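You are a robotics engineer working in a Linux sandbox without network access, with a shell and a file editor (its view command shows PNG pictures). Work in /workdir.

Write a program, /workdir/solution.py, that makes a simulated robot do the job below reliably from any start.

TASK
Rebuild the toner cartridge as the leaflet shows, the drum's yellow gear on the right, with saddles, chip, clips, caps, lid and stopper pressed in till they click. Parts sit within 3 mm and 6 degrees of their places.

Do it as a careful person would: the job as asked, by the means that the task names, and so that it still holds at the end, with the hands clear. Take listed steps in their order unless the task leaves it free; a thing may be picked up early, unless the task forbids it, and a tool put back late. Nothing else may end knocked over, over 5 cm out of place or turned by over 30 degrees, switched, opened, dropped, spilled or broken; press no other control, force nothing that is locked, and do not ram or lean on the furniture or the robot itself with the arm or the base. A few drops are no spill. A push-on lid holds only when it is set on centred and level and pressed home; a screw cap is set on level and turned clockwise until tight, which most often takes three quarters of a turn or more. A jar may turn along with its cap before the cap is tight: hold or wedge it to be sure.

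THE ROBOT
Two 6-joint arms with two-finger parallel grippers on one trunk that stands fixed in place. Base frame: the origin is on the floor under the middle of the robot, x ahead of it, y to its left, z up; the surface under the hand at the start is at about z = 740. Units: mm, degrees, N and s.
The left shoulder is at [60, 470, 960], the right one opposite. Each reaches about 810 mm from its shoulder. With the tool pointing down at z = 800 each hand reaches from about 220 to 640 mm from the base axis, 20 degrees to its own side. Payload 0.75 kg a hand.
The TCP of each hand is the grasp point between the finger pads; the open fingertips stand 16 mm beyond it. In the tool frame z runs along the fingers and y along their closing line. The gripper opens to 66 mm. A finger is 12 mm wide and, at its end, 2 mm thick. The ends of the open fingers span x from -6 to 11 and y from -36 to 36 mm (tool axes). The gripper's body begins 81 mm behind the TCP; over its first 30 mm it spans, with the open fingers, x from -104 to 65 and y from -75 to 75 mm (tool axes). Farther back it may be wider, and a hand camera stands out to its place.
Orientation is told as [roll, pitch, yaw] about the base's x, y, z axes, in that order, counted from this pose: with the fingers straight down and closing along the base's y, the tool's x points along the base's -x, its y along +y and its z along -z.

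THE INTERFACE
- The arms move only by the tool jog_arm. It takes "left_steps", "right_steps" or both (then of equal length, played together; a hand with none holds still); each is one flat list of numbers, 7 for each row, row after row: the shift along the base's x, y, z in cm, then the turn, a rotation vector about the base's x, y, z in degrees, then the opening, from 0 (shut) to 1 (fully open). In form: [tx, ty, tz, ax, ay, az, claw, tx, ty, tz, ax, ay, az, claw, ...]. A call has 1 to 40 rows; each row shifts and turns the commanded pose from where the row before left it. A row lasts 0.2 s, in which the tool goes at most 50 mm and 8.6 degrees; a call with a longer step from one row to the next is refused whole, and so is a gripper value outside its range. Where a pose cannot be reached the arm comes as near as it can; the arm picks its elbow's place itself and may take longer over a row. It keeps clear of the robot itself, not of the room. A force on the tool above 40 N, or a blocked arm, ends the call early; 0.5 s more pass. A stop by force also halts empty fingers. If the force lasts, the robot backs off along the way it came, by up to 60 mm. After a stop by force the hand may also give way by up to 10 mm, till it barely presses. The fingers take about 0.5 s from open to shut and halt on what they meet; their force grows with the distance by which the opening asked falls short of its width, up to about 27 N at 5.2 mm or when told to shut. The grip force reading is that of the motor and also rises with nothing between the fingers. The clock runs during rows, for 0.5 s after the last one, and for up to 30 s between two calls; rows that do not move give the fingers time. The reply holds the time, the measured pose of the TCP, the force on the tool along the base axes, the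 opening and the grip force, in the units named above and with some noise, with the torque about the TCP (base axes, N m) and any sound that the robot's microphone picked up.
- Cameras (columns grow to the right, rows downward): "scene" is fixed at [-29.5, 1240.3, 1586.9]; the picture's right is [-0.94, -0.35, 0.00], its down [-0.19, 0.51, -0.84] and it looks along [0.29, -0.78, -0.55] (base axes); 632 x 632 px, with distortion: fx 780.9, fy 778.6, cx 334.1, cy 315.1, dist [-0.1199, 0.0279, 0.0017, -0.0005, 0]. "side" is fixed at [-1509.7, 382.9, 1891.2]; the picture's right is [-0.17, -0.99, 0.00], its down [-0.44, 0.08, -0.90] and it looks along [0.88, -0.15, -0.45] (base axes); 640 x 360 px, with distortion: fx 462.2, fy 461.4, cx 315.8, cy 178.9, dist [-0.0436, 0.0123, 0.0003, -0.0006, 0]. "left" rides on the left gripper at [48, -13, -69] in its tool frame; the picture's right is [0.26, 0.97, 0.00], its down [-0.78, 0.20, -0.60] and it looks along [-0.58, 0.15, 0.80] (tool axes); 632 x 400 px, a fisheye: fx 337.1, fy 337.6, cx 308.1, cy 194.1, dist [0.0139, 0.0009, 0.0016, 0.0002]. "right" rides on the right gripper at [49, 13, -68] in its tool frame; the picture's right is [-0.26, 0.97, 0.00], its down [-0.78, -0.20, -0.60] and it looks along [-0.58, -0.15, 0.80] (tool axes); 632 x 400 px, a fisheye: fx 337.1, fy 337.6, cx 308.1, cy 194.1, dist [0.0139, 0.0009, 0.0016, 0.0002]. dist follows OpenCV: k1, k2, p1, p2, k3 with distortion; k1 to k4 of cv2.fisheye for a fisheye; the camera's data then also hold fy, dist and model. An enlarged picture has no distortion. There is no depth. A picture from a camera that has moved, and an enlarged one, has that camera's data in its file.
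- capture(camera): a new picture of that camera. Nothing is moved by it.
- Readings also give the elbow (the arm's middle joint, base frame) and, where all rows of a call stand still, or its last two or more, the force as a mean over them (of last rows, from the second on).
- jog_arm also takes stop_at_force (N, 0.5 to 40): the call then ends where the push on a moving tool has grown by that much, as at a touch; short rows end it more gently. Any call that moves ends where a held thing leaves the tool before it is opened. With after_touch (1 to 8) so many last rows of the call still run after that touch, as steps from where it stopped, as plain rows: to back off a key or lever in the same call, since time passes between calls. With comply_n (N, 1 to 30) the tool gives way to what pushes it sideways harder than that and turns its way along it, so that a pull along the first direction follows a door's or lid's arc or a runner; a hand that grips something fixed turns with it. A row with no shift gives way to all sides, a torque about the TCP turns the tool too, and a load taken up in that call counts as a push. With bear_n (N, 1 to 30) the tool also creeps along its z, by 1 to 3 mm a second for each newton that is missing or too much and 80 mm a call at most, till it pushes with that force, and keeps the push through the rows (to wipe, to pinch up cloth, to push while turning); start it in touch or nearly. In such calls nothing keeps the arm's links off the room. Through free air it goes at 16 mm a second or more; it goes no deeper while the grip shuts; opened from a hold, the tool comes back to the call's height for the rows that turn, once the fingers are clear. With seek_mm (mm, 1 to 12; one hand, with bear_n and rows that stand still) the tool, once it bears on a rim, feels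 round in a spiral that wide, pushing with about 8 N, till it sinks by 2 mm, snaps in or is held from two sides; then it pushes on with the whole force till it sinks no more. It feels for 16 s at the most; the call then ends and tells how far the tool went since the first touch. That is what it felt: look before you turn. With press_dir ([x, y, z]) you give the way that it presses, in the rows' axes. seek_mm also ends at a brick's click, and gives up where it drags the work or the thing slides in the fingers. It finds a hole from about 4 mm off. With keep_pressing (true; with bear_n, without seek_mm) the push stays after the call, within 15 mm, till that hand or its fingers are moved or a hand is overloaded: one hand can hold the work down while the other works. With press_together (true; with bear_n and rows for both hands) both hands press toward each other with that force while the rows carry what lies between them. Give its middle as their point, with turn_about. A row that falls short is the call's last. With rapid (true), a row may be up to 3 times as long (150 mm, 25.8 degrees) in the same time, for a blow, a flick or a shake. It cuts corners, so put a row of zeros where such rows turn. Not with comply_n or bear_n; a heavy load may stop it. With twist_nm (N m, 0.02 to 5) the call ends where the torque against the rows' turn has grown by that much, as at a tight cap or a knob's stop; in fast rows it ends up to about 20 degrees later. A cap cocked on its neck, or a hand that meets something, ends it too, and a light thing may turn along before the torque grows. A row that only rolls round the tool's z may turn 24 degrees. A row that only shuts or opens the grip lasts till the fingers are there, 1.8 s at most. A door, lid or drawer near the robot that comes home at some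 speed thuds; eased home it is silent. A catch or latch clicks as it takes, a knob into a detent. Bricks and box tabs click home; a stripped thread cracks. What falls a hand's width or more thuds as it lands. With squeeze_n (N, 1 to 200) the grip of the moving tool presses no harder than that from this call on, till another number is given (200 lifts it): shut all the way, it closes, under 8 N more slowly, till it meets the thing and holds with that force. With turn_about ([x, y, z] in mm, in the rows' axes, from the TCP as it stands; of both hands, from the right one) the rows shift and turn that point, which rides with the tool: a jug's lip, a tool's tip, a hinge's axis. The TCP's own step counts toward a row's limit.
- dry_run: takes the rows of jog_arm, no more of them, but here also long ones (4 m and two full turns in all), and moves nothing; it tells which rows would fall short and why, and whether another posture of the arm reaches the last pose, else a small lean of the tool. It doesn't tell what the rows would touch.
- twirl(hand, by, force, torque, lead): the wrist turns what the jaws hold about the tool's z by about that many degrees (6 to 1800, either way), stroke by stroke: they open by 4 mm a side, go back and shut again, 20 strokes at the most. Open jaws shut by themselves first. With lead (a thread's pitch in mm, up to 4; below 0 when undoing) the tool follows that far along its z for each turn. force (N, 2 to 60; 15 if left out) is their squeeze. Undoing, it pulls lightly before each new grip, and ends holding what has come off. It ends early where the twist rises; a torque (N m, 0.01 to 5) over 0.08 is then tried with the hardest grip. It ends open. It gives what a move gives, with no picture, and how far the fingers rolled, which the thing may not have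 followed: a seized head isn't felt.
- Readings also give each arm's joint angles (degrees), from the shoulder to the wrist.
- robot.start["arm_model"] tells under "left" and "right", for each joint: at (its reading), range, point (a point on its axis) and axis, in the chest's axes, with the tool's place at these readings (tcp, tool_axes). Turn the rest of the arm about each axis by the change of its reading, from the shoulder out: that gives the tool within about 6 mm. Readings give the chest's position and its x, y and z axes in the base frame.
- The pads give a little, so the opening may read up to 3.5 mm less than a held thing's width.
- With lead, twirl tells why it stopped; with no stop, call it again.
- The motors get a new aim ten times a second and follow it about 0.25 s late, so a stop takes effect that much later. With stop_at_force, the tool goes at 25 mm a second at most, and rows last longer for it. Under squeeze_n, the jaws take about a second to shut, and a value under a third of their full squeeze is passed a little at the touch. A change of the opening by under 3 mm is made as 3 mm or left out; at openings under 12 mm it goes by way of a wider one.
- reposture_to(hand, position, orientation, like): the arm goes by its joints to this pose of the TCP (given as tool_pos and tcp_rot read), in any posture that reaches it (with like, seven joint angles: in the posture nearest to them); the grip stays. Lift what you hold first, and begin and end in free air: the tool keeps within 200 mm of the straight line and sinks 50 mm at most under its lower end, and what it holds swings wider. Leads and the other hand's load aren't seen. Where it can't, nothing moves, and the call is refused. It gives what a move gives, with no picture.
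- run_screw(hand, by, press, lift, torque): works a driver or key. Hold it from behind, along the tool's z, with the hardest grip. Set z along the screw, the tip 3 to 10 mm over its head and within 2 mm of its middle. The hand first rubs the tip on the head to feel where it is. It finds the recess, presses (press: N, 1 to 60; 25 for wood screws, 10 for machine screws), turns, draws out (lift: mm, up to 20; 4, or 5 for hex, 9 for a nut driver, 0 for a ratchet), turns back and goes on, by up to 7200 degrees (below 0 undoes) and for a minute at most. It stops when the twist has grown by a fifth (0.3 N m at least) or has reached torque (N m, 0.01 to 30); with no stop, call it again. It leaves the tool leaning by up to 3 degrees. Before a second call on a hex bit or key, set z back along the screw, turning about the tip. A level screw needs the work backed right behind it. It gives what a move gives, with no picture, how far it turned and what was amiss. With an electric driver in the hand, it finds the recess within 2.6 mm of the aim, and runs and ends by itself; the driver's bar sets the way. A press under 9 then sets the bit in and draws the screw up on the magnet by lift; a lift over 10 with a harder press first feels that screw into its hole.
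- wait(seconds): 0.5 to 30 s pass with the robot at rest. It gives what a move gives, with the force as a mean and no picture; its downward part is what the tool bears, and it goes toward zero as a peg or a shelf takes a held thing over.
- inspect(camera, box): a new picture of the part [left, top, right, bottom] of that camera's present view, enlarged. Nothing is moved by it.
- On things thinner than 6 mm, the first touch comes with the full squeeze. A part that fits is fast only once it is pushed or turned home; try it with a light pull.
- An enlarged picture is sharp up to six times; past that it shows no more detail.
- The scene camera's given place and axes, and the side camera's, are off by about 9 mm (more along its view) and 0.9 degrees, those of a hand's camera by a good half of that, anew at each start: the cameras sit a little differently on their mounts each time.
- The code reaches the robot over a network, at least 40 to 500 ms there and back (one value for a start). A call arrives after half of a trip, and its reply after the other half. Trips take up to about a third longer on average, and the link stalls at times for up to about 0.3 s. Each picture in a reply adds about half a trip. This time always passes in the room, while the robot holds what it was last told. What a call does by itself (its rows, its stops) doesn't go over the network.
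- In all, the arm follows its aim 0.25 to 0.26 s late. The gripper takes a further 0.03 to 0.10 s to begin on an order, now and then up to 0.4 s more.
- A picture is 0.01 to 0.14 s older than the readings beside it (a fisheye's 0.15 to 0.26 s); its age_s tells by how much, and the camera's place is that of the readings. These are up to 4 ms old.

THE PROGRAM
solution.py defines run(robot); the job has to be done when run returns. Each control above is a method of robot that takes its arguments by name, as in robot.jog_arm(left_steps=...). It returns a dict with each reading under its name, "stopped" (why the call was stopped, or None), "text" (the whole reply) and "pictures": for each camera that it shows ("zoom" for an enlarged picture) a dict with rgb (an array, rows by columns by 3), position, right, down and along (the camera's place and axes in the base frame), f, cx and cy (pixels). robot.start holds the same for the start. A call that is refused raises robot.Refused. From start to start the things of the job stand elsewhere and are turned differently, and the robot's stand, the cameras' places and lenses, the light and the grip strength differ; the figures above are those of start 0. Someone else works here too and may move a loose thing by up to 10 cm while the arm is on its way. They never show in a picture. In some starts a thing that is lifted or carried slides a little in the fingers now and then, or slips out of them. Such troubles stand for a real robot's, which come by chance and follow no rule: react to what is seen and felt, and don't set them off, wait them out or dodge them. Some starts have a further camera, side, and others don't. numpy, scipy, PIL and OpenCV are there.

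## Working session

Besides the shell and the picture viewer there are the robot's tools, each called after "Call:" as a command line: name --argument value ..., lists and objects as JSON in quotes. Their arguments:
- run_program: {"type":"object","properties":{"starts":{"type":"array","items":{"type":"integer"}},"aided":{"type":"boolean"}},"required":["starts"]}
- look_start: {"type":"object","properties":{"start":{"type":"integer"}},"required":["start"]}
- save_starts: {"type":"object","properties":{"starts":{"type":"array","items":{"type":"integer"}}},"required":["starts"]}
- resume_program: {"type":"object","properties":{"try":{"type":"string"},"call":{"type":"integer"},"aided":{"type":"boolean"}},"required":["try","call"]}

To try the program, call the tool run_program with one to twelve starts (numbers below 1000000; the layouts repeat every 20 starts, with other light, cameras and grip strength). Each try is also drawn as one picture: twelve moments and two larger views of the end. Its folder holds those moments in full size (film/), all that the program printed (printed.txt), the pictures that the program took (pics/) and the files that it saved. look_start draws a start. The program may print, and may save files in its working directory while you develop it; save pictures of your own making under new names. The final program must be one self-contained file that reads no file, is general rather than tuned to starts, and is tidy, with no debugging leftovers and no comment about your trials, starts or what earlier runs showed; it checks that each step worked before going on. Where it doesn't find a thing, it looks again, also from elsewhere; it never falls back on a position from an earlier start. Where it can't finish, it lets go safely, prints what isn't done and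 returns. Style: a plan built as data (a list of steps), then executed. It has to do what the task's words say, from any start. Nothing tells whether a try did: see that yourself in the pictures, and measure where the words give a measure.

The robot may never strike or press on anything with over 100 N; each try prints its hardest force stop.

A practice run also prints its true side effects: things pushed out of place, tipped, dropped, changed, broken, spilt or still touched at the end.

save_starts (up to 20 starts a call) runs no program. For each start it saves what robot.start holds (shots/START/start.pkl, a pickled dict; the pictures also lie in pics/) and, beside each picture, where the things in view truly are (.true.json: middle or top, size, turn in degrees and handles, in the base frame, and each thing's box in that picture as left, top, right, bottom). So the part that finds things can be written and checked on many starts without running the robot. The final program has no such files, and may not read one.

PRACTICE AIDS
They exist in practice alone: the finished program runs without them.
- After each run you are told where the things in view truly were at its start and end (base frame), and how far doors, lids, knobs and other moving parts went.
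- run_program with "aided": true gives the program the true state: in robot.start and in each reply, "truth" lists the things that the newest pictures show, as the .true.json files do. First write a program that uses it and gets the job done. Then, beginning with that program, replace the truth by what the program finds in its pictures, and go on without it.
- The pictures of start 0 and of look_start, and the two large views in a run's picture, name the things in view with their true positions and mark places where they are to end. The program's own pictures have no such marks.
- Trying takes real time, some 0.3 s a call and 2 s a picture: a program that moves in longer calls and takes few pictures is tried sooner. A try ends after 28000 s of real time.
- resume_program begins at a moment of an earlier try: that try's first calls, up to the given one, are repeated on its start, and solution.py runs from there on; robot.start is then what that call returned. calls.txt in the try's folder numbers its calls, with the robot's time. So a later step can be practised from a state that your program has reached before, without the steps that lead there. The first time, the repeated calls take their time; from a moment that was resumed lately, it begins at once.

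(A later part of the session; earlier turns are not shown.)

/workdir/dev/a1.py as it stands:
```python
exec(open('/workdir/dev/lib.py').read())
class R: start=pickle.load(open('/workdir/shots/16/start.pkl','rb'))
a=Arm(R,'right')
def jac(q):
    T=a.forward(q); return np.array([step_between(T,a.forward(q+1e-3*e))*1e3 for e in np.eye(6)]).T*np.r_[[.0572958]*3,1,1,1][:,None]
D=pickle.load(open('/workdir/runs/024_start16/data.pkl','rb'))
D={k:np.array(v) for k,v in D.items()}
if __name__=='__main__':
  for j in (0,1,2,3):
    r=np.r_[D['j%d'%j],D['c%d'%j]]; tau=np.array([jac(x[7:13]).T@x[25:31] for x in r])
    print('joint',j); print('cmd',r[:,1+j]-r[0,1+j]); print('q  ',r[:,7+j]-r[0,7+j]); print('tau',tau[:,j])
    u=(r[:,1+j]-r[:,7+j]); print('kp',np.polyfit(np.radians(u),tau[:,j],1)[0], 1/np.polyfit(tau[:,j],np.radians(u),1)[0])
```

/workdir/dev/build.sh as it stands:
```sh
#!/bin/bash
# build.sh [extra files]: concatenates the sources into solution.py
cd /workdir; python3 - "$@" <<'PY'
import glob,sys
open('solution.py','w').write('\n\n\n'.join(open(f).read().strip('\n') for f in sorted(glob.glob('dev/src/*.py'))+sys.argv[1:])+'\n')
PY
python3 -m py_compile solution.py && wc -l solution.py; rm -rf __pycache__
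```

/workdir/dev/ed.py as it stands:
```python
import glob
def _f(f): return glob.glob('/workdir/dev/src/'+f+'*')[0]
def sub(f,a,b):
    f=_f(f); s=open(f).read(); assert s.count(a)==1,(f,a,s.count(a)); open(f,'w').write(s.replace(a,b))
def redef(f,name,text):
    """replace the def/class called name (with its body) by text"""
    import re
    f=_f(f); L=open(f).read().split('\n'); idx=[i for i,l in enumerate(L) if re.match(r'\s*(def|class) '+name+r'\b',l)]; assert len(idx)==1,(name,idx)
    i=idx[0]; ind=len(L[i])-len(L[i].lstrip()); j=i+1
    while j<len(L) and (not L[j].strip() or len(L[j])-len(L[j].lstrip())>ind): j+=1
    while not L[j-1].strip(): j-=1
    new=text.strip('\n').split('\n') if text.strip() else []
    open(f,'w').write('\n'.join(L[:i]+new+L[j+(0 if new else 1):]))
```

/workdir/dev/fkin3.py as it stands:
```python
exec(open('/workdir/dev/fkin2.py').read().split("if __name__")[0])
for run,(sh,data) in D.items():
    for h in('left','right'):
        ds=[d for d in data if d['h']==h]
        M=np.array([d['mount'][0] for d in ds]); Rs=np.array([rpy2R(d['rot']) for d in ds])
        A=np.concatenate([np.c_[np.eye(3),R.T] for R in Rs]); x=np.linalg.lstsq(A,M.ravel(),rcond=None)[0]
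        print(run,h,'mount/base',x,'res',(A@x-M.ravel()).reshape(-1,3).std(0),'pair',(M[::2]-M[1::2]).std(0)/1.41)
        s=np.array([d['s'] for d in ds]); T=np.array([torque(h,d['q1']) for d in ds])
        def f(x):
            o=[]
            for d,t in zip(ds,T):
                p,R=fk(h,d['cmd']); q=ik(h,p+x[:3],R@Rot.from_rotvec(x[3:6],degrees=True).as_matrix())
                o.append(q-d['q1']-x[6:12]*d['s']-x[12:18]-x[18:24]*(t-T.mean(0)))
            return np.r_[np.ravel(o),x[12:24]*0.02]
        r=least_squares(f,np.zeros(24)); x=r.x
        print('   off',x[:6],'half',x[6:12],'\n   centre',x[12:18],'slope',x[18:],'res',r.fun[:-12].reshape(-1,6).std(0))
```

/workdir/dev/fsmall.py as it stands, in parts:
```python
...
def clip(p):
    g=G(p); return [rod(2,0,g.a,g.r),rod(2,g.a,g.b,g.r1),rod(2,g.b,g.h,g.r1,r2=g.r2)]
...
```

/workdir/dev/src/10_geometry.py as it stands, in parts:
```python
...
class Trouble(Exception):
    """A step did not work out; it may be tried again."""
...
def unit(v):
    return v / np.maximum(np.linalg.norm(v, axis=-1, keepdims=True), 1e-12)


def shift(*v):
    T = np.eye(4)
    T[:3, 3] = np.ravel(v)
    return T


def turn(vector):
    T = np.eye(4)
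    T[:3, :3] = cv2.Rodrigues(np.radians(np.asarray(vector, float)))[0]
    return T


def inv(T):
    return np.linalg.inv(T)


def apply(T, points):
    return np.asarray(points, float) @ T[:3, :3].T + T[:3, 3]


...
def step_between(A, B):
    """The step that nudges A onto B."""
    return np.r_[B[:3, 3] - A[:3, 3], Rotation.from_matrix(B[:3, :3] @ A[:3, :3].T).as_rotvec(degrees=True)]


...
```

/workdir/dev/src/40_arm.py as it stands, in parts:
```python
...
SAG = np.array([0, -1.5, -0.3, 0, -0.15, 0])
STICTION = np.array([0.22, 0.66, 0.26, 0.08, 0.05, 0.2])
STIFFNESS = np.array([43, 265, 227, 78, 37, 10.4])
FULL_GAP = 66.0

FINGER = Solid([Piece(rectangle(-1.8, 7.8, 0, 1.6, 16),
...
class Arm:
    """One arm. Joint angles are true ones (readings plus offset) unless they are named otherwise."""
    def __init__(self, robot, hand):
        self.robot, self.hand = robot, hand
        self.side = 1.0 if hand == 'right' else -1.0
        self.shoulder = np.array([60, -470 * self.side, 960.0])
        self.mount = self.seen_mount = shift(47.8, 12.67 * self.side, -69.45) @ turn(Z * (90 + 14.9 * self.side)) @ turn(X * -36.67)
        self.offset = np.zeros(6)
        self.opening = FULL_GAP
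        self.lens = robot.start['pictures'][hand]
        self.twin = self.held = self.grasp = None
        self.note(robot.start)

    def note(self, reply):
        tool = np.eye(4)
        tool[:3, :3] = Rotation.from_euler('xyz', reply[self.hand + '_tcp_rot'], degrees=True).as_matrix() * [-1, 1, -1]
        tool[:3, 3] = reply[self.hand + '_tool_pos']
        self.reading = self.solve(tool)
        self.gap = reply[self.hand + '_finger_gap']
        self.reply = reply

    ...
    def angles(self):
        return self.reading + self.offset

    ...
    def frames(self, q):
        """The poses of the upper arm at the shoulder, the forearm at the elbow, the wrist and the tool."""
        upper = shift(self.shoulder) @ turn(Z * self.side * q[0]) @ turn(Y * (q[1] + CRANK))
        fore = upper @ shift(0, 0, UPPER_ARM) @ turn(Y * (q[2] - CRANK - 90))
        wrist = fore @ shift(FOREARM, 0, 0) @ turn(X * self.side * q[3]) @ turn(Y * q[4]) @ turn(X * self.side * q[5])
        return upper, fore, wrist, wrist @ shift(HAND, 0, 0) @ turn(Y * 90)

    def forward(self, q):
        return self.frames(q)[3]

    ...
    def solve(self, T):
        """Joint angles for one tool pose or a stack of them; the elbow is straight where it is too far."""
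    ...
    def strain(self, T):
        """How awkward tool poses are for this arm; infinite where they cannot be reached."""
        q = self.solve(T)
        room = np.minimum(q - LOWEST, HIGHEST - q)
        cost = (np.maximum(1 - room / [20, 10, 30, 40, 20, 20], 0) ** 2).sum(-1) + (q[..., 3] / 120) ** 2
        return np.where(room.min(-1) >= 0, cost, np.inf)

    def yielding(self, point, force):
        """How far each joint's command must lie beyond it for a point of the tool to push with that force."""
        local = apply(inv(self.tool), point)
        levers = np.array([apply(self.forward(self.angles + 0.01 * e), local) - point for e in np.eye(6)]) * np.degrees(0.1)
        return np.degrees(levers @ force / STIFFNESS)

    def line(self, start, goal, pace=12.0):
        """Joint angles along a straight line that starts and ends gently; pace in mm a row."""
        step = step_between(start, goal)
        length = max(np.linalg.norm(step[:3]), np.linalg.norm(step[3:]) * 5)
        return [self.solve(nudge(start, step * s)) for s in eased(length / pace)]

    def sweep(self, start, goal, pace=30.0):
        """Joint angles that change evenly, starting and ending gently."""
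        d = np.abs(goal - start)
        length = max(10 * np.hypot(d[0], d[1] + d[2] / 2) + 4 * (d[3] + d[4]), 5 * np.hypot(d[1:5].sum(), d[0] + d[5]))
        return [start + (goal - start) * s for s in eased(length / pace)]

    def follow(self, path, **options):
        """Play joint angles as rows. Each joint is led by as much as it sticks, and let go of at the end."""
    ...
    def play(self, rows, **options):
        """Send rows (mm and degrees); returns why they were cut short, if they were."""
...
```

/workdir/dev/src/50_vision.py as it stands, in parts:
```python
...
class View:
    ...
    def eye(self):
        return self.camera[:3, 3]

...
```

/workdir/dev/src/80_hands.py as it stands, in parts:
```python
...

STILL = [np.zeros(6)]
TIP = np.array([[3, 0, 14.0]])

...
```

Call:
resume_program --try "023_start16" --call 199

```text
start 16: the program ran to its end; ended at 1145 s after 105 calls; force stops 0; side effects: tc saddle0 is still touched; picture: runs/025_start16/film.png
truly, at the start (base frame, mm): cartridge shell middle [452.0, 20.0, 763.0], turned -91.0 degrees; charge roller middle [311.0, 276.0, 762.0], turned -71.0 degrees; toner auger middle [360.0, 292.0, 763.0], turned -71.0 degrees; developer roller middle [409.0, 309.0, 763.0], turned -71.0 degrees; imaging drum middle [459.0, 326.0, 768.0], turned -71.0 degrees; drum wiper middle [341.0, -397.0, 746.0], turned 29.0 degrees; drum cover middle [503.0, -320.0, 745.0], turned -90.0 degrees; white roller saddle middle [307.0, 114.0, 746.0], turned 85.0 degrees; wiper clip middle [423.0, -208.0, 746.0], turned 97.0 degrees; bearing cap middle [318.0, -42.0, 746.0], turned 168.0 degrees; blue roller saddle middle [332.0, 46.0, 746.0], turned -117.0 degrees; wiper clip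 middle [345.0, -162.0, 746.0], turned 109.0 degrees; bearing cap middle [258.0, -93.0, 750.0], turned -28.0 degrees; counter chip middle [262.0, -16.0, 744.0], turned 178.0 degrees; hopper lid middle [574.0, -284.0, 750.0], turned 87.0 degrees; hopper stopper middle [335.0, -242.0, 750.0], turned -112.0 degrees
truly, at the end (base frame, mm): cartridge shell middle [395.0, 6.0, 763.0], turned -91.0 degrees; charge roller middle [311.0, 276.0, 762.0], turned -71.0 degrees; toner auger middle [360.0, 292.0, 763.0], turned -71.0 degrees; developer roller middle [409.0, 309.0, 763.0], turned -71.0 degrees; imaging drum middle [459.0, 326.0, 768.0], turned -71.0 degrees; drum wiper middle [341.0, -397.0, 746.0], turned 29.0 degrees; drum cover middle [503.0, -320.0, 745.0], turned -90.0 degrees; white roller saddle middle [378.0, 111.0, 763.0], turned -90.0 degrees; wiper clip middle [423.0, -208.0, 746.0], turned 97.0 degrees; bearing cap middle [225.0, 47.0, 746.0], turned -6.0 degrees; blue roller saddle middle [286.0, 47.0, 746.0], turned -158.0 degrees; wiper clip middle [345.0, -162.0, 746.0], turned 109.0 degrees; bearing cap middle [258.0, -93.0, 750.0], turned -28.0 degrees; counter chip middle [337.0, 77.0, 755.0], turned 90.0 degrees; hopper lid middle [574.0, -284.0, 750.0], turned 87.0 degrees; hopper stopper middle [335.0, -242.0, 750.0], turned -112.0 degrees
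~~~~~~~~~~^^^^^^^^^^^^
  File "solution.py", line 1405, in watch
    seen = [self.shell_seen(shot) for shot in shots]
            ~~~~~~~~~~~~~~~^^^^^^
  File "solution.py", line 1398, in shell_seen
    raise Trouble('the shell is not where it was')
<run_path>.Trouble: the shell is not where it was
```

```bash
cd /workdir; cut -c1-260 runs/025_start16/log.txt | sed -n '14,200p'
```

```text
[219]   take chip left 30 [-0.36 -1.    0.14  0.01 -0.01 -0.21]
[221]     settle [2.5, 1.1] [ 0.92  0.5  -0.35  0.18 -0.13 -0.08]
[222]     feel None [-1.2   0.44 -0.35] []
[227]     settle [1.3, 2.0, 2.4, 1.3, 1.3, 0.4] [ 0.35 -0.17  0.33  0.16 -0.09 -0.03]
[228]     gripped 18.7 20 [-0.77  1.06 -0.23  0.12  0.21 -0.01]
[230]     in hand chip 0.95 [ 0.28  0.29 -0.77  0.25 -1.62 -0.  ] 18.7
[233]     shell 0.84 [ 1.12  0.9   0.37  0.   -0.05  0.08]
[233]     in hand chip 0.97 [ 0.58 -0.21 -0.75  0.08  1.12 -0.1 ] 18.7
[235]     settle [2.7, 1.2] [-0.61  0.93 -0.54  0.22  0.15 -0.46]
[236]     shell 0.79 [ 1.05  0.64  0.64 -0.02 -0.01 -0.05]
[236]     in hand chip 0.97 [ 0.07 -0.05 -0.16  0.06 -0.31 -0.02] 18.7
[238]     settle [1.1, 0.8] [0.55 0.57 0.27 0.09 0.1  0.07]
[239]     shell 0.85 [ 0.9   0.65  0.32 -0.03 -0.01 -0.13]
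[239]     in hand chip 0.96 [-0.06 -0.    0.06  0.01 -0.17  0.04] 18.7
[243]     settle [1.0, 1.2, 1.3, 1.6, 0.5] [-0.22  0.41 -0.34  0.19  0.08  0.04]
[243] hover [ 0.24 -0.46 10.34] [-1.2  0.7  0. ]
[244] peck [ 1.77 -1.04  9.2 ] [-0.9  1.6  2.3] []
[245] relax [ 2.06 -0.61  9.3 ] [ 0.6 -2.6 -0.9]
[248]     settle [2.2, 1.4, 0.8, 0.4] [-0.21 -0.29  0.46 -0.   -0.02  0.02]
[248] hover [0.2  0.29 9.54] [ 1.  -0.7  0. ]
[249] peck [ 0.9  -1.68  7.13] [ 1.9 -3.   3.3] []
[250] relax [ 0.89 -1.36  7.23] [-1.   1.3 -0.8]
[251]     settle [2.1, 0.6] [-0.31  0.11  0.96 -0.   -0.02  0.02]
[251] hover [ 0.3  -0.11  9.04] [ 1.1 -2.6 -1. ]
[252] peck [ 0.59 -1.06  7.63] [-1.4  2.4  0.3] []
[253] relax [ 0.6  -1.19  7.73] [ 1.6 -1.5 -0.2]
[254]     settle [1.7, 0.3] [-0.2  -0.18  0.15  0.   -0.12  0.12]
[254] hover [0.17 0.18 9.85] [ 0.8 -1.4 -1. ]
[255] peck [ 1.52 -1.58  7.82] [ 1.5 -2.5 -0.1] []
[256] relax [ 1.52 -1.58  7.92] [-0.1  0.2 -1.2]
[257]     settle [2.4, 0.7] [-0.22  0.59  0.17  0.09  0.18  0.13]
[257] hover [ 0.27 -0.61  9.83] [ 2.5 -2.5 -2.2]
[258] peck [ 0.03 -0.68  7.65] [-0.5  2.1  1.1] []
[259] relax [ 0.03 -0.69  7.75] [ 3.6 -3.3 -1.1]
[260]     settle [1.3, 0.8] [-0.5  -0.19 -1.14 -0.    0.08  0.02]
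[260] hover [ 0.52  0.19 11.13] [ 1.9 -2.  -0.7]
[261] peck [-0.03 -0.9   7.34] [-1.6  2.7  1.4] []
[262] relax [-0.06 -1.01  7.45] [ 1.4 -3.1 -1.1]
[263]     shell 0.8 [ 1.25 -0.3   0.35 -0.03 -0.   -0.18]
[263]     in hand chip 0.97 [ 0.28 -0.08  0.    0.27  1.61  0.23] 18.7
[263] seen [-0.34 -1.08  7.41]
[264] press 3 None [-0.36 -1.03  7.43] [ 3.17 -4.59 -1.16] [-0.1   0.1   0.19] 18.7 []
[265] press 6 None [-0.45 -0.95  7.03] [ 3.25 -4.54  1.05] [-0.2   0.09  0.18] 18.7 []
[266] press 9 None [-0.98 -0.56  6.44] [ 2.98 -4.67  3.63] [-0.2   0.19  0.28] 18.7 []
[267] press 12 None [-1.03 -0.19  5.63] [ 3.46 -4.89  5.18] [-0.39  0.08  0.16] 18.7 []
[268] press 15 None [-1.71  0.77  5.45] [-0.22  0.46  6.84] [-0.1   0.29  0.2 ] 18.7 []
[269] press 18 None [-1.77  0.99  4.64] [ 0.89 -1.43  8.87] [-0.1   0.19  0.2 ] 18.7 []
[270] press 21 None [-3.07  2.71  0.57] [ 0.73 -0.45 10.29] [0.4  0.5  0.26] 18.7 ['heard: snap']
[271] press 24 None [-3.07  2.61  0.37] [-1.7   2.74 18.01] [0.4  0.5  0.36] 18.7 []
[272] press 27 None [-2.96  2.58  0.17] [-0.07  0.27 22.97] [0.3  0.49 0.35] 18.7 []
[273] press 30 None [-2.96  2.48  0.17] [ 0.8  -1.98 25.65] [0.3  0.5  0.35] 18.7 []
[274] eased [-3.35  2.59  0.68] [ 2.53 -4.07 -1.23]
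[275]     shell 0.63 [-1.46  2.05  0.51  0.1  -0.05  0.17]
[275]     in hand chip 1.0 [ 0.1  -0.01 -0.09 -0.11  0.32  0.14] 18.7
[275] seen [-3.46  2.58  0.75]
[279]     shell 0.57 [-1.36  2.19  0.43  0.06 -0.04 -0.1 ]
[279]   seated 0.92 [-1.17  1.64  0.77 -0.22  2.46  0.68]
[279] STATE 4
[279] plan white saddle 5.56 R(304,121,up0)38°w14=1.7 R(374,108,up2)52°w14=3.8
[284]   recognise white saddle 0.83 0.98 [303.48 112.67 746.  ] [ 1. -0. -0.] -111 [0.83 0.82]
[284]   take white saddle right 24 [-0.02 -1.2  -0.01  0.   -0.01  0.34]
[287]     settle [2.1, 2.1, 0.5] [-0.3   0.37  0.23  0.29  0.1   0.07]
[288]     feel None [ 0.89  0.63 -0.09] []
[289]     settle [1.1, 0.4] [-0.09 -0.34 -0.26 -0.04 -0.05 -0.01]
[290]     gripped 13.0 14 [ 0.63  0.14  0.07 -0.1  -0.16 -0.08]
[292]     in hand white saddle 0.8 [-0.21 -0.3   0.05 -0.14  0.11  0.32] 13.0
[296]     shell 0.31 [ 2.27  2.55 -0.32 -0.06 -0.04  0.43]
[296]     in hand white saddle 0.81 [ 0.13 -0.03 -0.14 -0.14  0.01 -0.27] 13.0
[300]     settle [2.1, 1.8, 1.6, 1.2] [ 0.14 -1.15 -0.5  -0.24  0.15 -0.02]
[304]     shell 0.43 [ 0.1   1.92  1.02  0.17  0.02 -0.7 ]
[304]     shell 0.21 [ 1.93 -0.36 -0.07 -0.02 -0.01  0.51]
[304] 1618, in fit_part
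    while not p.fitted: r.carry(p); r.place = r.shell.pose
                        ~~~~~~~^^^
  File "solution.py", line 1470, in carry
    (self.insert if transfer.final else self.put_down)(part, transfer)
    ~~~~~~~~~~~~~~~~~~~~~~~~~~~~~~~~~~~~~~~~~~~~~~~~~~^^^^^^^^^^^^^^^^
  File "solution.py", line 1579, in insert
    shots, shell = self.watch(part, eyes)
                   ~~~~~~~~~~^^^^^^^^^^^^
  File "solution.py", line 1405, in watch
    seen = [self.shell_seen(shot) for shot in shots]
            ~~~~~~~~~~~~~~~^^^^^^
  File "solution.py", line 1398, in shell_seen
    raise Trouble('the shell is not where it was')
<run_path>.Trouble: the shell is not where it was

[304] cpu 12.24
```

```bash
cd /workdir; export OMP_NUM_THREADS=1; cat > dev/a2.py <<'E'
__name__='x'; exec(open('/workdir/dev/a1.py').read())
for k in ('c1','c2','c0'):
    r=D[k]; print(k)
    for x in r: print(x[7:13]-r[0,7:13],x[25:31],jac(x[7:13]).T@x[25:31])
r=D['j1']
for x in r[::2]: print(x[1:7]-x[7:13]-SAG,x[25:31],jac(x[7:13]).T@x[25:31])
print(jac(x[7:13]))
E
python3 dev/a2.py
```

```text
c1
[0. 0. 0. 0. 0. 0.] [ 4.78  7.03 -1.79 -0.04  0.   -0.07] [-0.1   0.23 -2.01  0.08 -1.6   0.07]
[ 0.   -0.02 -0.01  0.01  0.04 -0.1 ] [ 3.99  5.73 -1.68 -0.06  0.   -0.07] [-0.14  0.32 -1.56  0.04 -1.29  0.07]
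[-0.02 -0.12  0.05  0.01 -0.02 -0.11] [ 3.37  4.8  -1.66 -0.05  0.01 -0.06] [-0.13  0.41 -1.23  0.03 -1.07  0.06]
[-0.02 -0.16  0.02  0.    0.05 -0.1 ] [ 2.82  4.08 -1.46 -0.03  0.02 -0.07] [-0.11  0.37 -1.02  0.05 -0.91  0.07]
[-0.02 -0.28  0.12 -0.   -0.03 -0.1 ] [ 2.33  3.59 -1.17 -0.03  0.02 -0.05] [-0.02  0.28 -0.9   0.07 -0.78  0.05]
[-0.02 -0.31  0.09 -0.01  0.03 -0.09] [ 2.1   2.95 -1.12 -0.02 -0.01 -0.03] [-0.08  0.29 -0.74  0.   -0.68  0.03]
[-0.01 -0.4   0.18  0.   -0.06 -0.19] [ 1.59  2.62 -1.   -0.03 -0.03 -0.05] [ 0.02  0.27 -0.61  0.03 -0.57  0.04]
[-0.01 -0.43  0.15 -0.   -0.   -0.18] [ 1.46  2.3  -0.89  0.    0.   -0.05] [-0.01  0.24 -0.55  0.05 -0.51  0.05]
[-0.04 -0.5   0.24  0.11 -0.12 -0.25] [ 1.32  1.98 -1.02 -0.05  0.02 -0.04] [-0.04  0.39 -0.35  0.02 -0.39  0.04]
[-0.04 -0.52  0.21  0.11 -0.07 -0.24] [ 1.25  1.79 -0.76 -0.01 -0.01 -0.05] [-0.07  0.22 -0.42  0.01 -0.41  0.05]
c2
[0. 0. 0. 0. 0. 0.] [-1.72 -1.94 -0.78  0.05 -0.07 -0.1 ] [0.08 0.57 0.96 0.02 0.44 0.09]
[-0.    0.04 -0.16  0.01  0.13 -0.09] [-1.4  -1.79 -0.49  0.03 -0.08 -0.04] [ 0.05  0.4   0.78 -0.04  0.39  0.03]
[ 0.01  0.   -0.14 -0.    0.05 -0.08] [-1.38 -1.62 -0.33  0.01 -0.03 -0.04] [0.09 0.35 0.73 0.   0.4  0.03]
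[-0.03  0.02 -0.21  0.11  0.1  -0.15] [-0.77 -1.15 -0.29 -0.01 -0.03 -0.05] [-0.05  0.27  0.51 -0.03  0.26  0.04]
[-0.02  0.02 -0.25  0.11  0.14 -0.14] [-0.77 -0.86 -0.13  0.02 -0.02 -0.04] [0.04 0.15 0.37 0.02 0.2  0.04]
[-0.02 -0.01 -0.18  0.11 -0.   -0.14] [-0.55 -0.54 -0.26  0.01  0.   -0.04] [0.04 0.2  0.31 0.03 0.15 0.04]
[-0.02  0.   -0.23  0.12  0.04 -0.24] [-0.42 -0.5  -0.05  0.    0.02 -0.01] [0.03 0.1  0.23 0.02 0.14 0.01]
[-0.02  0.   -0.23  0.12  0.04 -0.24] [-0.3  -0.36  0.04  0.01 -0.03 -0.02] [ 0.01 -0.    0.11 -0.01  0.06  0.01]
[ 0.    0.02 -0.27  0.11  0.07 -0.21] [-0.36 -0.34 -0.03  0.   -0.01 -0.06] [-0.    0.06  0.15  0.03  0.09  0.06]
[ 0.    0.02 -0.27  0.11  0.07 -0.21] [-0.43 -0.16 -0.05  0.    0.   -0.04] [0.1  0.06 0.13 0.05 0.08 0.04]
c0
[0. 0. 0. 0. 0. 0.] [ 0.25  1.3   0.21 -0.07  0.04 -0.06] [ 0.2  -0.15 -0.36  0.13 -0.16  0.07]
[-0.04  0.01  0.    0.01 -0.01 -0.05] [ 0.02  1.08  0.1  -0.06  0.   -0.06] [ 0.24 -0.09 -0.26  0.11 -0.13  0.06]
[-0.05 -0.    0.03  0.01 -0.02 -0.05] [ 0.    0.71  0.04 -0.02  0.03 -0.04] [ 0.16 -0.04 -0.16  0.1  -0.08  0.04]
[-0.06 -0.01  0.04  0.01 -0.02 -0.07] [-0.14  0.53  0.14  0.01  0.03 -0.06] [ 0.15 -0.1  -0.14  0.13 -0.06  0.06]
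[-0.09 -0.    0.02  0.01 -0.01 -0.1 ] [-0.06  0.54 -0.05 -0.01 -0.01 -0.04] [ 0.14 -0.01 -0.11  0.07 -0.08  0.04]
[-0.11 -0.01  0.03  0.02 -0.01 -0.12] [-0.11  0.37  0.05 -0.02  0.03 -0.06] [ 0.09 -0.02 -0.05  0.09 -0.02  0.06]
[-0.11 -0.06  0.12  0.01 -0.15 -0.12] [-0.02  0.41  0.11 -0.01  0.   -0.05] [ 0.08 -0.08 -0.13  0.06 -0.06  0.05]
[-0.14  0.01 -0.01  0.01 -0.09 -0.14] [-0.08  0.35 -0.12  0.   -0.01 -0.06] [ 0.08  0.03 -0.04  0.06 -0.05  0.06]
[-0.14  0.02 -0.03  0.01 -0.08 -0.15] [ 0.03  0.37  0.02 -0.06 -0.02 -0.06] [ 0.03 -0.   -0.07  0.01 -0.03  0.06]
[-0.16  0.02 -0.02  0.01 -0.08 -0.17] [-0.05  0.2   0.11 -0.01  0.01 -0.06] [ 0.02 -0.06 -0.06  0.06 -0.02  0.06]
[ 0.37  0.46 -0.22 -0.05 -0.04 -0.5 ] [ 1.56  1.99  0.89 -0.03  0.12 -0.08] [-0.18 -0.61 -0.96  0.12 -0.43  0.1 ]
[ 0.39  0.76 -0.36 -0.17  0.33 -0.33] [ 1.66  2.67  1.45 -0.04  0.11 -0.11] [-0.05 -0.96 -1.32  0.19 -0.57  0.13]
[ 0.35  0.75 -0.22  0.02 -0.24 -0.52] [-2.32 -2.85  1.49 -0.07  0.08 -0.09] [ 0.09 -0.32  0.79  0.09  0.79  0.1 ]
[ 0.35  0.83 -0.28 -0.04  0.02 -0.07] [-1.34 -1.71  1.24 -0.04  0.04 -0.1 ] [-0.02 -0.38  0.35  0.07  0.45  0.11]
[ 0.36  0.84 -0.28 -0.3  -0.12 -0.04] [-1.87 -2.15  1.95 -0.01  0.03 -0.07] [ 0.12 -0.71  0.32  0.1   0.54  0.07]
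[ 0.35  0.8  -0.28 -0.21 -0.04 -0.05] [-0.42 -0.78  1.42 -0.12  0.03 -0.06] [-0.1  -0.54 -0.04 -0.02  0.25  0.07]
[ 0.35  0.59 -0.32 -0.25 -0.02  0.09] [-0.51 -0.31  0.48  0.01 -0.04 -0.08] [ 0.05 -0.22 -0.    0.05  0.06  0.07]
[ 0.37  0.36 -0.34 -0.26  0.08  0.22] [ 1.08  1.88 -0.03 -0.07 -0.03 -0.05] [ 0.03 -0.17 -0.63  0.02 -0.39  0.05]
[ 0.34  0.15 -0.36 -0.25 -0.01  0.09] [ 0.61  1.48 -1.09  0.03 -0.09 -0.11] [ 0.05  0.33 -0.24  0.05 -0.37  0.09]
[ 0.32 -0.09 -0.3   0.   -0.16 -0.24] [-0.05  0.86 -1.13 -0.08  0.04 -0.1 ] [ 0.17  0.61  0.22  0.1  -0.03  0.11]
[ 0.35 -0.26 -0.37  0.   -0.06 -0.21] [ 1.4   1.57 -2.09  0.09  0.02 -0.11] [-0.26  0.81 -0.09  0.05 -0.44  0.11]
[ 0.34 -0.3  -0.45 -0.22  0.3   0.15] [ 5.26  8.26 -1.87 -0.06  0.   -0.09] [ 0.02  0.02 -2.46  0.15 -1.85  0.09]
[ 0.38 -0.5  -0.34 -0.2  -0.4  -0.23] [-0.92 -1.2  -3.43  0.06 -0.05 -0.05] [ 0.    1.86  1.42 -0.06  0.29  0.04]
[ 0.36 -0.52 -0.37 -0.18 -0.12 -0.08] [ 2.68  4.14 -2.95  0.03 -0.1  -0.07] [-0.03  0.96 -0.73 -0.   -1.    0.05]
[ 0.35 -0.41 -0.25 -0.08  0.04 -0.38] [ 4.11  5.79 -2.29  0.03  0.   -0.09] [-0.19  0.49 -1.53  0.07 -1.38  0.09]
[ 0.39 -0.24 -0.44 -0.22 -0.11 -0.02] [ 5.67  7.77 -1.44  0.03 -0.08 -0.09] [-0.3  -0.22 -2.6   0.03 -1.95  0.08]
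[ 0.37 -0.41 -0.44 -0.21  0.02 -0.05] [ 2.78  4.34 -2.35 -0.04  0.01 -0.06] [-0.01  0.79 -0.83  0.05 -0.92  0.06]
[ 0.38 -0.52 -0.35 -0.1  -0.32 -0.  ] [ 2.55  4.11 -2.93  0.02 -0.09 -0.07] [ 0.02  1.02 -0.65  0.01 -0.95  0.05]
[[-0.43 -0.05 -0.18 -0.14 -0.13  0.  ]
 [ 0.29 -0.07 -0.25  0.11 -0.15  0.  ]
 [ 0.   -0.52 -0.31  0.02 -0.03  0.  ]
 [-0.   -0.81 -0.81  0.55 -0.78 -0.  ]
 [ 0.    0.59  0.59  0.75  0.62  0.17]
 [ 1.   -0.   -0.   -0.37  0.11 -0.99]]
```

```bash
cd /workdir; cat > dev/t9.py <<'E'
import pickle
def j6(a): return np.array([a[0],a[1],a[3],a[4],a[5],a[6]],float)
def run(robot):
    down=turn(Y*180); data={}
    l=Arm(robot,'left'); a=Arm(robot,'right'); l.twin=a; a.twin=l
    l.follow(l.sweep(l.angles,l.solve(shift(280,470,980)@down)))
    T=shift(340,-30,860)@turn(X*10)@turn(Z*-40)@down
    a.follow(a.sweep(a.angles,a.solve(shift(0,0,60)@T))+a.line(shift(0,0,60)@T,T))
    e=np.eye(6); tot=np.zeros(6); O=np.zeros(6)
    def rec(name):
        r=a.reply
        data.setdefault(name,[]).append(np.r_[r['time_s'],tot,a.reading,j6(r['right_joint angles']),r['right_tool_pos'],r['right_tcp_rot'],r.get('right_mean force',r['right_contact_force']),r['right_ft_torque']])
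    def go(name,*rows,n=4):
        nonlocal tot
        s=a.play(list(rows)+[O]*n); tot=tot+sum(rows); rec(name)
        if s: print(name,s)
    def rest(): a.note(robot.wait(seconds=20)); rec('r')
    rest(); R=np.r_[unit(np.array([280,440,0.])),0,0,0]; Tn=np.r_[0,0,0,-R[1],R[0],0]
    for k in range(12): go('E1',2*e[2],-2*e[2])
    for k in range(16): go('E2',2*e[2]+.2*R,-2*e[2])
    for k in range(16): go('E3',-.2*R)
    rest()
    for k in range(12): go('E4',2*e[5],-2*e[5])
    for k in range(16): go('E5',2*e[2]+.06*Tn,-2*e[2])
    for k in range(12): go('E6',2*e[5],-2*e[5],O,2*e[2],-2*e[2])
    for k in range(16): go('E7',-.06*Tn)
    for k in range(12): go('E8',2*e[5],O,O,-2*e[5])
    pickle.dump(data,open('data.pkl','wb'))
E
dev/build.sh dev/t9.py
```

```text
1544 solution.py
```

Call:
run_program --starts '[16]'

```text
start 16: the program ran to its end; ended at 296 s after 117 calls; force stops 0; side effects: none; picture: runs/026_start16/film.png
truly, at the start (base frame, mm): cartridge shell middle [452.0, 20.0, 763.0], turned -91.0 degrees; charge roller middle [311.0, 276.0, 762.0], turned -71.0 degrees; toner auger middle [360.0, 292.0, 763.0], turned -71.0 degrees; developer roller middle [409.0, 309.0, 763.0], turned -71.0 degrees; imaging drum middle [459.0, 326.0, 768.0], turned -71.0 degrees; drum wiper middle [341.0, -397.0, 746.0], turned 29.0 degrees; drum cover middle [503.0, -320.0, 745.0], turned -90.0 degrees; white roller saddle middle [307.0, 114.0, 746.0], turned 85.0 degrees; wiper clip middle [423.0, -208.0, 746.0], turned 97.0 degrees; bearing cap middle [318.0, -42.0, 746.0], turned 168.0 degrees; blue roller saddle middle [332.0, 46.0, 746.0], turned -117.0 degrees; wiper clip middle [345.0, -162.0, 746.0], turned 109.0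 degrees; bearing cap middle [258.0, -93.0, 750.0], turned -28.0 degrees; counter chip middle [262.0, -16.0, 744.0], turned 178.0 degrees; hopper lid middle [574.0, -284.0, 750.0], turned 87.0 degrees; hopper stopper middle [335.0, -242.0, 750.0], turned -112.0 degrees
truly, at the end (base frame, mm): cartridge shell middle [452.0, 20.0, 763.0], turned -91.0 degrees; charge roller middle [311.0, 276.0, 762.0], turned -71.0 degrees; toner auger middle [360.0, 292.0, 763.0], turned -71.0 degrees; developer roller middle [409.0, 309.0, 763.0], turned -71.0 degrees; imaging drum middle [459.0, 326.0, 768.0], turned -71.0 degrees; drum wiper middle [341.0, -397.0, 746.0], turned 29.0 degrees; drum cover middle [503.0, -320.0, 745.0], turned -90.0 degrees; white roller saddle middle [307.0, 114.0, 746.0], turned 85.0 degrees; wiper clip middle [423.0, -208.0, 746.0], turned 97.0 degrees; bearing cap middle [318.0, -42.0, 746.0], turned 168.0 degrees; blue roller saddle middle [332.0, 46.0, 746.0], turned -117.0 degrees; wiper clip middle [345.0, -162.0, 746.0], turned 109.0 degrees; bearing cap middle [258.0, -93.0, 750.0], turned -28.0 degrees; counter chip middle [262.0, -16.0, 744.0], turned 178.0 degrees; hopper lid middle [574.0, -284.0, 750.0], turned 87.0 degrees; hopper stopper middle [335.0, -242.0, 750.0], turned -112.0 degrees
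```

```bash
cd /workdir; export OMP_NUM_THREADS=1; cat > dev/a2.py <<'E'
__name__='x'; exec(open('/workdir/dev/a1.py').read().replace('024_',sys.argv[1] if 'sys' in dir() else '026_'))
def wind(x):
    q=x[7:13]; w=a.frames(q)[2][:3,3]
    J=np.array([a.frames(q+.01*e)[2][:3,3]-w for e in np.eye(6)[:3]])*np.degrees(.1)
    return -np.degrees(J@x[25:28]/STIFFNESS[:3])
for k in sorted(D):
    if k=='r': continue
    r=D[k]; print(k); A=np.array([x[7:10]+wind(x) for x in r])
    print(' aim2',A[:,1]-A[0,1]); print(' aim3',A[:,2]-A[0,2]); print(' q4  ',r[:,16]-r[0,16]);print(' q5  ',r[:,17]-r[0,17]);print(' q6  ',r[:,18]-r[0,18]); print(' rad ',(r[:,19:21]-r[0,19:21])@unit(np.array([280,440.])))
E
python3 dev/a2.py
```

```text
E1
 aim2 [ 0.   -0.01  0.01  0.07 -0.04  0.    0.06 -0.03 -0.02 -0.01 -0.02 -0.07]
 aim3 [ 0.    0.02  0.03 -0.06  0.08  0.03 -0.04  0.12  0.06  0.02 -0.03  0.08]
 q4   [0. 0. 0. 0. 0. 0. 0. 0. 0. 0. 0. 0.]
 q5   [0.  0.  0.  0.  0.  0.  0.  0.  0.  0.  0.1 0. ]
 q6   [0. 0. 0. 0. 0. 0. 0. 0. 0. 0. 0. 0.]
 rad  [ 0.   -0.05 -0.28 -0.28 -0.28 -0.28 -0.36 -0.36 -0.36 -0.5  -0.64 -0.36]
E2
 aim2 [0.   0.14 0.13 0.16 0.16 0.14 0.23 0.21 0.26 0.22 0.32 0.4  0.41 0.37 0.4  0.38]
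 aim3 [ 0.   -0.36 -0.44 -0.3  -0.34 -0.38 -0.49 -0.47 -0.66 -0.66 -0.7  -0.77 -0.84 -0.86 -0.82 -0.89]
 q4   [0. 0. 0. 0. 0. 0. 0. 0. 0. 0. 0. 0. 0. 0. 0. 0.]
 q5   [0.  0.1 0.1 0.1 0.1 0.3 0.2 0.3 0.3 0.4 0.2 0.4 0.4 0.4 0.4 0.4]
 q6   [0. 0. 0. 0. 0. 0. 0. 0. 0. 0. 0. 0. 0. 0. 0. 0.]
 rad  [0.   0.05 0.25 0.47 0.55 0.25 0.55 0.69 0.88 0.97 1.79 1.46 1.6  1.91 2.13 2.22]
E3
 aim2 [ 0.   -0.02  0.04 -0.09 -0.11 -0.05 -0.04 -0.08 -0.12 -0.09 -0.1  -0.11 -0.2  -0.23 -0.21 -0.21]
 aim3 [ 0.   -0.07 -0.09  0.08  0.05  0.08  0.04  0.03  0.27  0.25  0.19  0.26  0.56  0.62  0.57  0.57]
 q4   [0. 0. 0. 0. 0. 0. 0. 0. 0. 0. 0. 0. 0. 0. 0. 0.]
 q5   [ 0.   0.   0.   0.   0.   0.   0.   0.  -0.2 -0.2 -0.2 -0.2 -0.4 -0.4 -0.4 -0.4]
 q6   [0. 0. 0. 0. 0. 0. 0. 0. 0. 0. 0. 0. 0. 0. 0. 0.]
 rad  [ 0.    0.17  0.31  0.31  0.31  0.39  0.44  0.44  0.81  0.61  0.48  0.39 -0.19 -0.41 -0.64 -0.69]
E4
 aim2 [ 0.    0.04 -0.02 -0.01 -0.05  0.02 -0.07 -0.07 -0.03 -0.04  0.02 -0.16]
 aim3 [ 0.   -0.05 -0.11 -0.05  0.01 -0.19  0.1   0.06 -0.05  0.08 -0.07  0.18]
 q4   [ 0.  -0.1  0.   0.2  0.1  0.   0.2 -0.1  0.   0.1  0.   0.1]
 q5   [ 0.   0.1  0.2  0.   0.1  0.2 -0.1 -0.2  0.2  0.   0.2 -0.2]
 q6   [ 0.   0.3  0.6 -0.2  0.   0.2 -0.1  0.2  0.2 -0.2  0.2  0.1]
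 rad  [ 0.   -0.25 -0.97  0.09  0.   -0.5   0.25  0.35 -0.89 -0.3  -0.76  0.38]
E5
 aim2 [ 0.   -0.05 -0.09  0.06  0.03  0.11  0.03  0.07  0.06  0.25  0.22  0.23  0.25  0.24  0.26  0.27]
 aim3 [ 0.    0.13  0.23 -0.22 -0.09 -0.18 -0.14 -0.24 -0.29 -0.59 -0.6  -0.66 -0.69 -0.72 -0.75 -0.73]
 q4   [ 0.   0.   0.   0.   0.   0.   0.   0.   0.  -0.2 -0.2 -0.2 -0.2 -0.2 -0.2 -0.2]
 q5   [0.  0.  0.  0.8 0.8 0.9 0.8 0.9 0.9 1.3 1.3 1.3 1.3 1.3 1.3 1.3]
 q6   [0.  0.  0.  0.  0.  0.  0.  0.  0.  0.2 0.2 0.2 0.2 0.3 0.3 0.3]
 rad  [ 0.    0.   -0.22 -2.76 -2.54 -2.57 -2.21 -2.07 -2.02 -1.67 -1.45 -1.31 -1.28 -1.23 -1.14 -1.2 ]
E6
 aim2 [0.   0.07 0.14 0.18 0.15 0.22 0.09 0.09 0.16 0.17 0.28 0.21]
 aim3 [ 0.   -0.13 -0.37 -0.41 -0.32 -0.56 -0.3  -0.27 -0.46 -0.52 -0.58 -0.55]
 q4   [ 0.   0.  -0.3 -0.2 -0.1 -0.3 -0.2 -0.2 -0.4 -0.2 -0.2 -0.1]
 q5   [0.  0.1 0.5 0.4 0.2 0.5 0.1 0.  0.5 0.5 0.7 0.5]
 q6   [0.  0.1 0.4 0.4 0.3 0.6 0.4 0.3 0.3 0.4 0.5 0.3]
 rad  [ 0.    0.33 -0.77 -0.29  1.33  0.21  1.35  1.38 -0.05 -0.09 -0.34  0.22]
E7
 aim2 [ 0.    0.02  0.05 -0.1  -0.1  -0.04 -0.03 -0.05 -0.12 -0.17 -0.16 -0.22 -0.17 -0.17 -0.23 -0.32]
 aim3 [ 0.   -0.01 -0.02  0.11  0.26  0.16  0.2   0.23  0.73  0.77  0.85  0.87  0.8   0.87  0.99  1.05]
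 q4   [0. 0. 0. 0. 0. 0. 0. 0. 0. 0. 0. 0. 0. 0. 0. 0.]
 q5   [ 0.   0.   0.  -0.5 -0.5 -0.5 -0.5 -0.5 -1.2 -1.2 -1.2 -1.2 -1.2 -1.4 -1.4 -1.4]
 q6   [0.  0.  0.  0.1 0.1 0.1 0.2 0.2 0.2 0.2 0.2 0.2 0.1 0.1 0.1 0.1]
 rad  [0.   0.05 0.14 1.96 1.74 1.6  1.55 1.41 1.35 1.13 0.94 0.71 0.58 1.07 0.99 0.71]
E8
 aim2 [ 0.    0.04  0.   -0.02  0.12  0.04  0.11  0.05 -0.02 -0.02  0.01 -0.09]
 aim3 [ 0.   -0.   -0.02 -0.01 -0.24  0.03 -0.25 -0.16 -0.11 -0.09 -0.05  0.1 ]
 q4   [ 0.  -0.3 -0.2 -0.1  0.1  0.3  0.   0.1 -0.2 -0.2  0.   0. ]
 q5   [ 0.   0.1  0.1 -0.1  0.2  0.2  0.4  0.5  0.3  0.2  0.   0. ]
 q6   [ 0.   0.7  0.6  0.5  0.2 -0.1  0.1  0.1  0.3  0.5  0.4  0.4]
 rad  [ 0.   -0.52 -0.79  0.21 -1.07 -0.65 -1.53 -1.6  -1.04 -0.57 -0.17 -0.12]
```

```bash
cd /workdir; export OMP_NUM_THREADS=1; timeout 500 python3 dev/fkin3.py 2>&1 | grep -v mount | cut -c1-220 | tail -14
```

```text
   off [ 1.04 -1.01  7.16  1.09 -0.86  0.01] half [0.25 0.74 0.21 0.15 0.03 0.28] 
   centre [-0.11 -1.17 -0.25  0.06 -0.44 -0.  ] slope [-0.   -0.15  0.01 -0.72 -0.73  1.52] res [0.08 0.15 0.21 0.15 0.2  0.18]
   off [-0.88  0.75 10.28 -0.88 -0.7  -0.15] half [0.25 0.76 0.32 0.1  0.14 0.29] 
   centre [ 0.1  -1.49 -0.73 -0.04  0.35 -0.  ] slope [ 0.   -0.04 -0.84 -0.41 -0.31  1.16] res [0.07 0.12 0.24 0.13 0.17 0.19]
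   off [ 0.83 -0.13  8.84  1.07 -0.93 -0.02] half [0.19 0.74 0.27 0.12 0.09 0.24] 
   centre [-0.13 -1.39 -0.36  0.01 -0.27 -0.  ] slope [-0.   -0.16 -0.16 -0.78 -0.36  1.72] res [0.11 0.16 0.22 0.22 0.18 0.25]
   off [-0.66 -2.4   8.85 -0.89 -0.85  0.12] half [0.27 0.76 0.42 0.1  0.07 0.14] 
   centre [-0.16 -1.91  0.05  0.17 -0.14  0.  ] slope [-0.   -0.15 -0.11 -0.74 -0.86 -1.6 ] res [0.07 0.16 0.28 0.16 0.18 0.17]
   off [-0.29 -1.64  9.68  1.12 -0.75  0.26] half [0.28 0.79 0.33 0.13 0.16 0.16] 
   centre [ 0.08 -1.6  -0.2  -0.02 -0.08 -0.  ] slope [ 0.   -0.11 -0.13 -0.56 -0.16 -0.77] res [0.08 0.15 0.32 0.15 0.22 0.23]
   off [ 0.95 -1.15  7.25 -0.78 -1.14 -0.01] half [0.21 0.67 0.36 0.1  0.15 0.28] 
   centre [-0.15 -1.42 -0.46  0.06  0.07 -0.01] slope [-0.   -0.09 -0.07 -0.73 -0.43  3.23] res [0.1  0.17 0.28 0.16 0.18 0.14]
```

```bash
cd /workdir; cat > /tmp/e.py <<'E'
exec(open('/workdir/dev/ed.py').read())
sub('40',"STICTION = np.array([0.22, 0.66, 0.26, 0.08, 0.05, 0.2])","STICTION = np.array([0.22, 0.68, 0.28, 0.08, 0.05, 0.2])")
sub('40',"FULL_GAP = 66.0","FULL_GAP = 66.0\nSTILL = [np.zeros(6)]")
sub('80',"STILL = [np.zeros(6)]\n","")
sub('40',"self.twin = self.held = self.grasp = None","self.twin = self.held = self.grasp = self.aim = self.slack = None")
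redef('40','yielding','''
    def jacobian(self, point):
        """The step of a point that rides with the tool for a degree of each joint, as columns."""
        local = inv(self.tool) @ shift(point)
        return np.array([step_between(shift(point), self.forward(self.angles + 0.01 * e) @ local) for e in np.eye(6)]).T * 100

    def yielding(self, point, force):
        """How far each joint's command must lie beyond it for that point to push with that force."""
        return np.degrees(np.degrees(force @ self.jacobian(point)[:3] / 1000) / STIFFNESS)
''')
redef('40','follow','''
    def follow(self, path, hold=False):
        """Play joint angles. Each joint is led by as much as it sticks, and let go of at the end unless it is to hold."""
        at, way, aims = self.angles, np.zeros(6), []
        for q in path:
            moving = np.abs(q - at) > 0.03
            at, way = np.where(moving, q, at), np.where(moving, np.sign(q - at), way)
            aims.append(at + way * STICTION)
        self.command(aims + [aims[-1]] * 2 + ([] if hold else [aims[-1], at]))
        self.aim, self.slack = self.aim if hold else None, (way * STICTION)[:3] * hold

    def command(self, aims):
        """Take the joints' commands through these angles."""
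        poses = [self.forward(q - self.offset + SAG) for q in [self.angles if self.aim is None else self.aim, *aims]]
        rows, self.aim = [], aims[-1]
        for a, b in zip(poses, poses[1:]):
            step = step_between(a, b)
            count = int(max(np.linalg.norm(step[:3]) / 48, np.linalg.norm(step[3:]) / 8.3)) + 1
            rows += [step / count] * count
        self.play(rows)

    def inch(self, point, step):
        """Shift a point of the tool by a small step with a row that does not turn, since only such rows are followed
        finely. The row depends on which of the three big joints must slip, and on the slack in their friction."""
        J, before, limit = self.jacobian(point), self.angles, STICTION[:3]
        wrist = -np.linalg.solve(J[3:, 3:], J[3:, :3])
        by_wrist = J[:3, 3:] @ wrist
        by_all, options = J[:3, :3] + by_wrist, []
        for way in np.array(list(product((-1, 0, 1), repeat=3))):
            taken = (way * limit - self.slack) * (way != 0)
            effect, wanted = np.where(way, by_all, by_wrist), step - by_wrist @ taken
            more = np.linalg.solve(effect.T @ effect + 0.01 * np.eye(3), effect.T @ wanted)
            more = np.where(way, way * np.maximum(way * more, 0), np.clip(more, -limit - self.slack, limit - self.slack))
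            options.append((np.linalg.norm(effect @ more - wanted) + 0.15 * np.linalg.norm((taken + more) / limit), taken + more))
        _, change = min(options, key=lambda option: option[0])
        row = np.r_[by_all @ change, 0, 0, 0]
        rows = [row] if np.linalg.norm(row) > 2 else [row + np.r_[0, 0, 2, 0, 0, 0], np.r_[0, 0, -2, 0, 0, 0]]
        self.aim = (before if self.aim is None else self.aim) + np.r_[change, wrist @ change]
        self.play(rows + STILL)
        moved = (self.angles - before)[:3]
        self.slack = np.where(np.abs(moved) > 0.1, np.sign(moved) * limit, np.clip(self.slack + change - moved, -limit, limit))
''')
redef('40','play','''
    def play(self, rows):
        """Send rows (mm and degrees)."""
        claw = float(np.clip(self.opening / FULL_GAP, 0, 1))
        for k in range(0, len(rows), 40):
            flat = [float(v) for row in rows[k:k + 40] for v in (*row[:3] / 10, *row[3:], claw)]
            self.note(self.robot.jog_arm(**{self.hand + '_steps': flat}))
            self.twin.note(self.reply)
            if self.reply['stopped']:
                self.aim = None
                raise Trouble('the %s arm was stopped: %s' % (self.hand, self.reply['stopped']))
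''')
E
python3 /tmp/e.py; cat > dev/t9.py <<'E'
import pickle
def run(robot):
    np.set_printoptions(precision=2,suppress=True,linewidth=170)
    rng=np.random.default_rng(1); down=turn(Y*180); data=[]
    l=Arm(robot,'left'); a=Arm(robot,'right'); l.twin=a; a.twin=l
    l.follow(l.sweep(l.angles,l.solve(shift(280,470,980)@down)))
    for k in range(16):
        while True:
            T=shift(rng.uniform(260,400),rng.uniform(-200,80),rng.uniform(840,850))@turn(np.r_[rng.uniform(-40,40,2),0])@turn(Z*rng.uniform(-120,120))@down
            if a.strain(T)<1.5: break
        way=-Z if k%2 else T[:3,2]
        up=shift(-way*40)@T; rec=[]; tip=np.array([3,0,16.])
        a.follow(a.sweep(a.angles,a.solve(up))); a.follow(a.line(a.tool,T,8),hold=True)
        P=apply(T,tip)
        for i in range(9):
            e=apply(a.tool,tip)-P; along=e@way; lat=e-along*way
            rec.append(np.r_[lat,along,step_between(T,a.tool)[3:],a.slack,a.reply['time_s']])
            if i<8: a.inch(apply(a.tool,tip),way*1.5-lat)
        data.append(rec)
    d=np.array(data); pickle.dump(d,open('data.pkl','wb'))
    print(np.sqrt((d[:,:,:3]**2).sum(2).mean(0))); print(np.diff(d[:,:,3]).mean(0),np.diff(d[:,:,3]).std(0))
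E
dev/build.sh dev/t9.py
```

```text
1567 solution.py
```

Call:
run_program --starts '[16]'

```text
start 16: the program ran to its end; ended at 385 s after 169 calls; force stops 0; side effects: none; picture: runs/027_start16/film.png
truly, at the start (base frame, mm): cartridge shell middle [452.0, 20.0, 763.0], turned -91.0 degrees; charge roller middle [311.0, 276.0, 762.0], turned -71.0 degrees; toner auger middle [360.0, 292.0, 763.0], turned -71.0 degrees; developer roller middle [409.0, 309.0, 763.0], turned -71.0 degrees; imaging drum middle [459.0, 326.0, 768.0], turned -71.0 degrees; drum wiper middle [341.0, -397.0, 746.0], turned 29.0 degrees; drum cover middle [503.0, -320.0, 745.0], turned -90.0 degrees; white roller saddle middle [307.0, 114.0, 746.0], turned 85.0 degrees; wiper clip middle [423.0, -208.0, 746.0], turned 97.0 degrees; bearing cap middle [318.0, -42.0, 746.0], turned 168.0 degrees; blue roller saddle middle [332.0, 46.0, 746.0], turned -117.0 degrees; wiper clip middle [345.0, -162.0, 746.0], turned 109.0 degrees; bearing cap middle [258.0, -93.0, 750.0], turned -28.0 degrees; counter chip middle [262.0, -16.0, 744.0], turned 178.0 degrees; hopper lid middle [574.0, -284.0, 750.0], turned 87.0 degrees; hopper stopper middle [335.0, -242.0, 750.0], turned -112.0 degrees
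truly, at the end (base frame, mm): cartridge shell middle [452.0, 20.0, 763.0], turned -91.0 degrees; charge roller middle [311.0, 276.0, 762.0], turned -71.0 degrees; toner auger middle [360.0, 292.0, 763.0], turned -71.0 degrees; developer roller middle [409.0, 309.0, 763.0], turned -71.0 degrees; imaging drum middle [459.0, 326.0, 768.0], turned -71.0 degrees; drum wiper middle [341.0, -397.0, 746.0], turned 29.0 degrees; drum cover middle [503.0, -320.0, 745.0], turned -90.0 degrees; white roller saddle middle [307.0, 114.0, 746.0], turned 85.0 degrees; wiper clip middle [423.0, -208.0, 746.0], turned 97.0 degrees; bearing cap middle [318.0, -42.0, 746.0], turned 168.0 degrees; blue roller saddle middle [332.0, 46.0, 746.0], turned -117.0 degrees; wiper clip middle [345.0, -162.0, 746.0], turned 109.0 degrees; bearing cap middle [258.0, -93.0, 750.0], turned -28.0 degrees; counter chip middle [262.0, -16.0, 744.0], turned 178.0 degrees; hopper lid middle [574.0, -284.0, 750.0], turned 87.0 degrees; hopper stopper middle [335.0, -242.0, 750.0], turned -112.0 degrees
[1.68 0.89 0.67 0.57 0.82 1.05 0.53 1.08 0.72]
[1.58 1.73 1.45 1.76 1.45 1.43 1.54 1.37] [0.7  0.75 0.42 0.66 0.75 0.71 0.74 0.71]
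```

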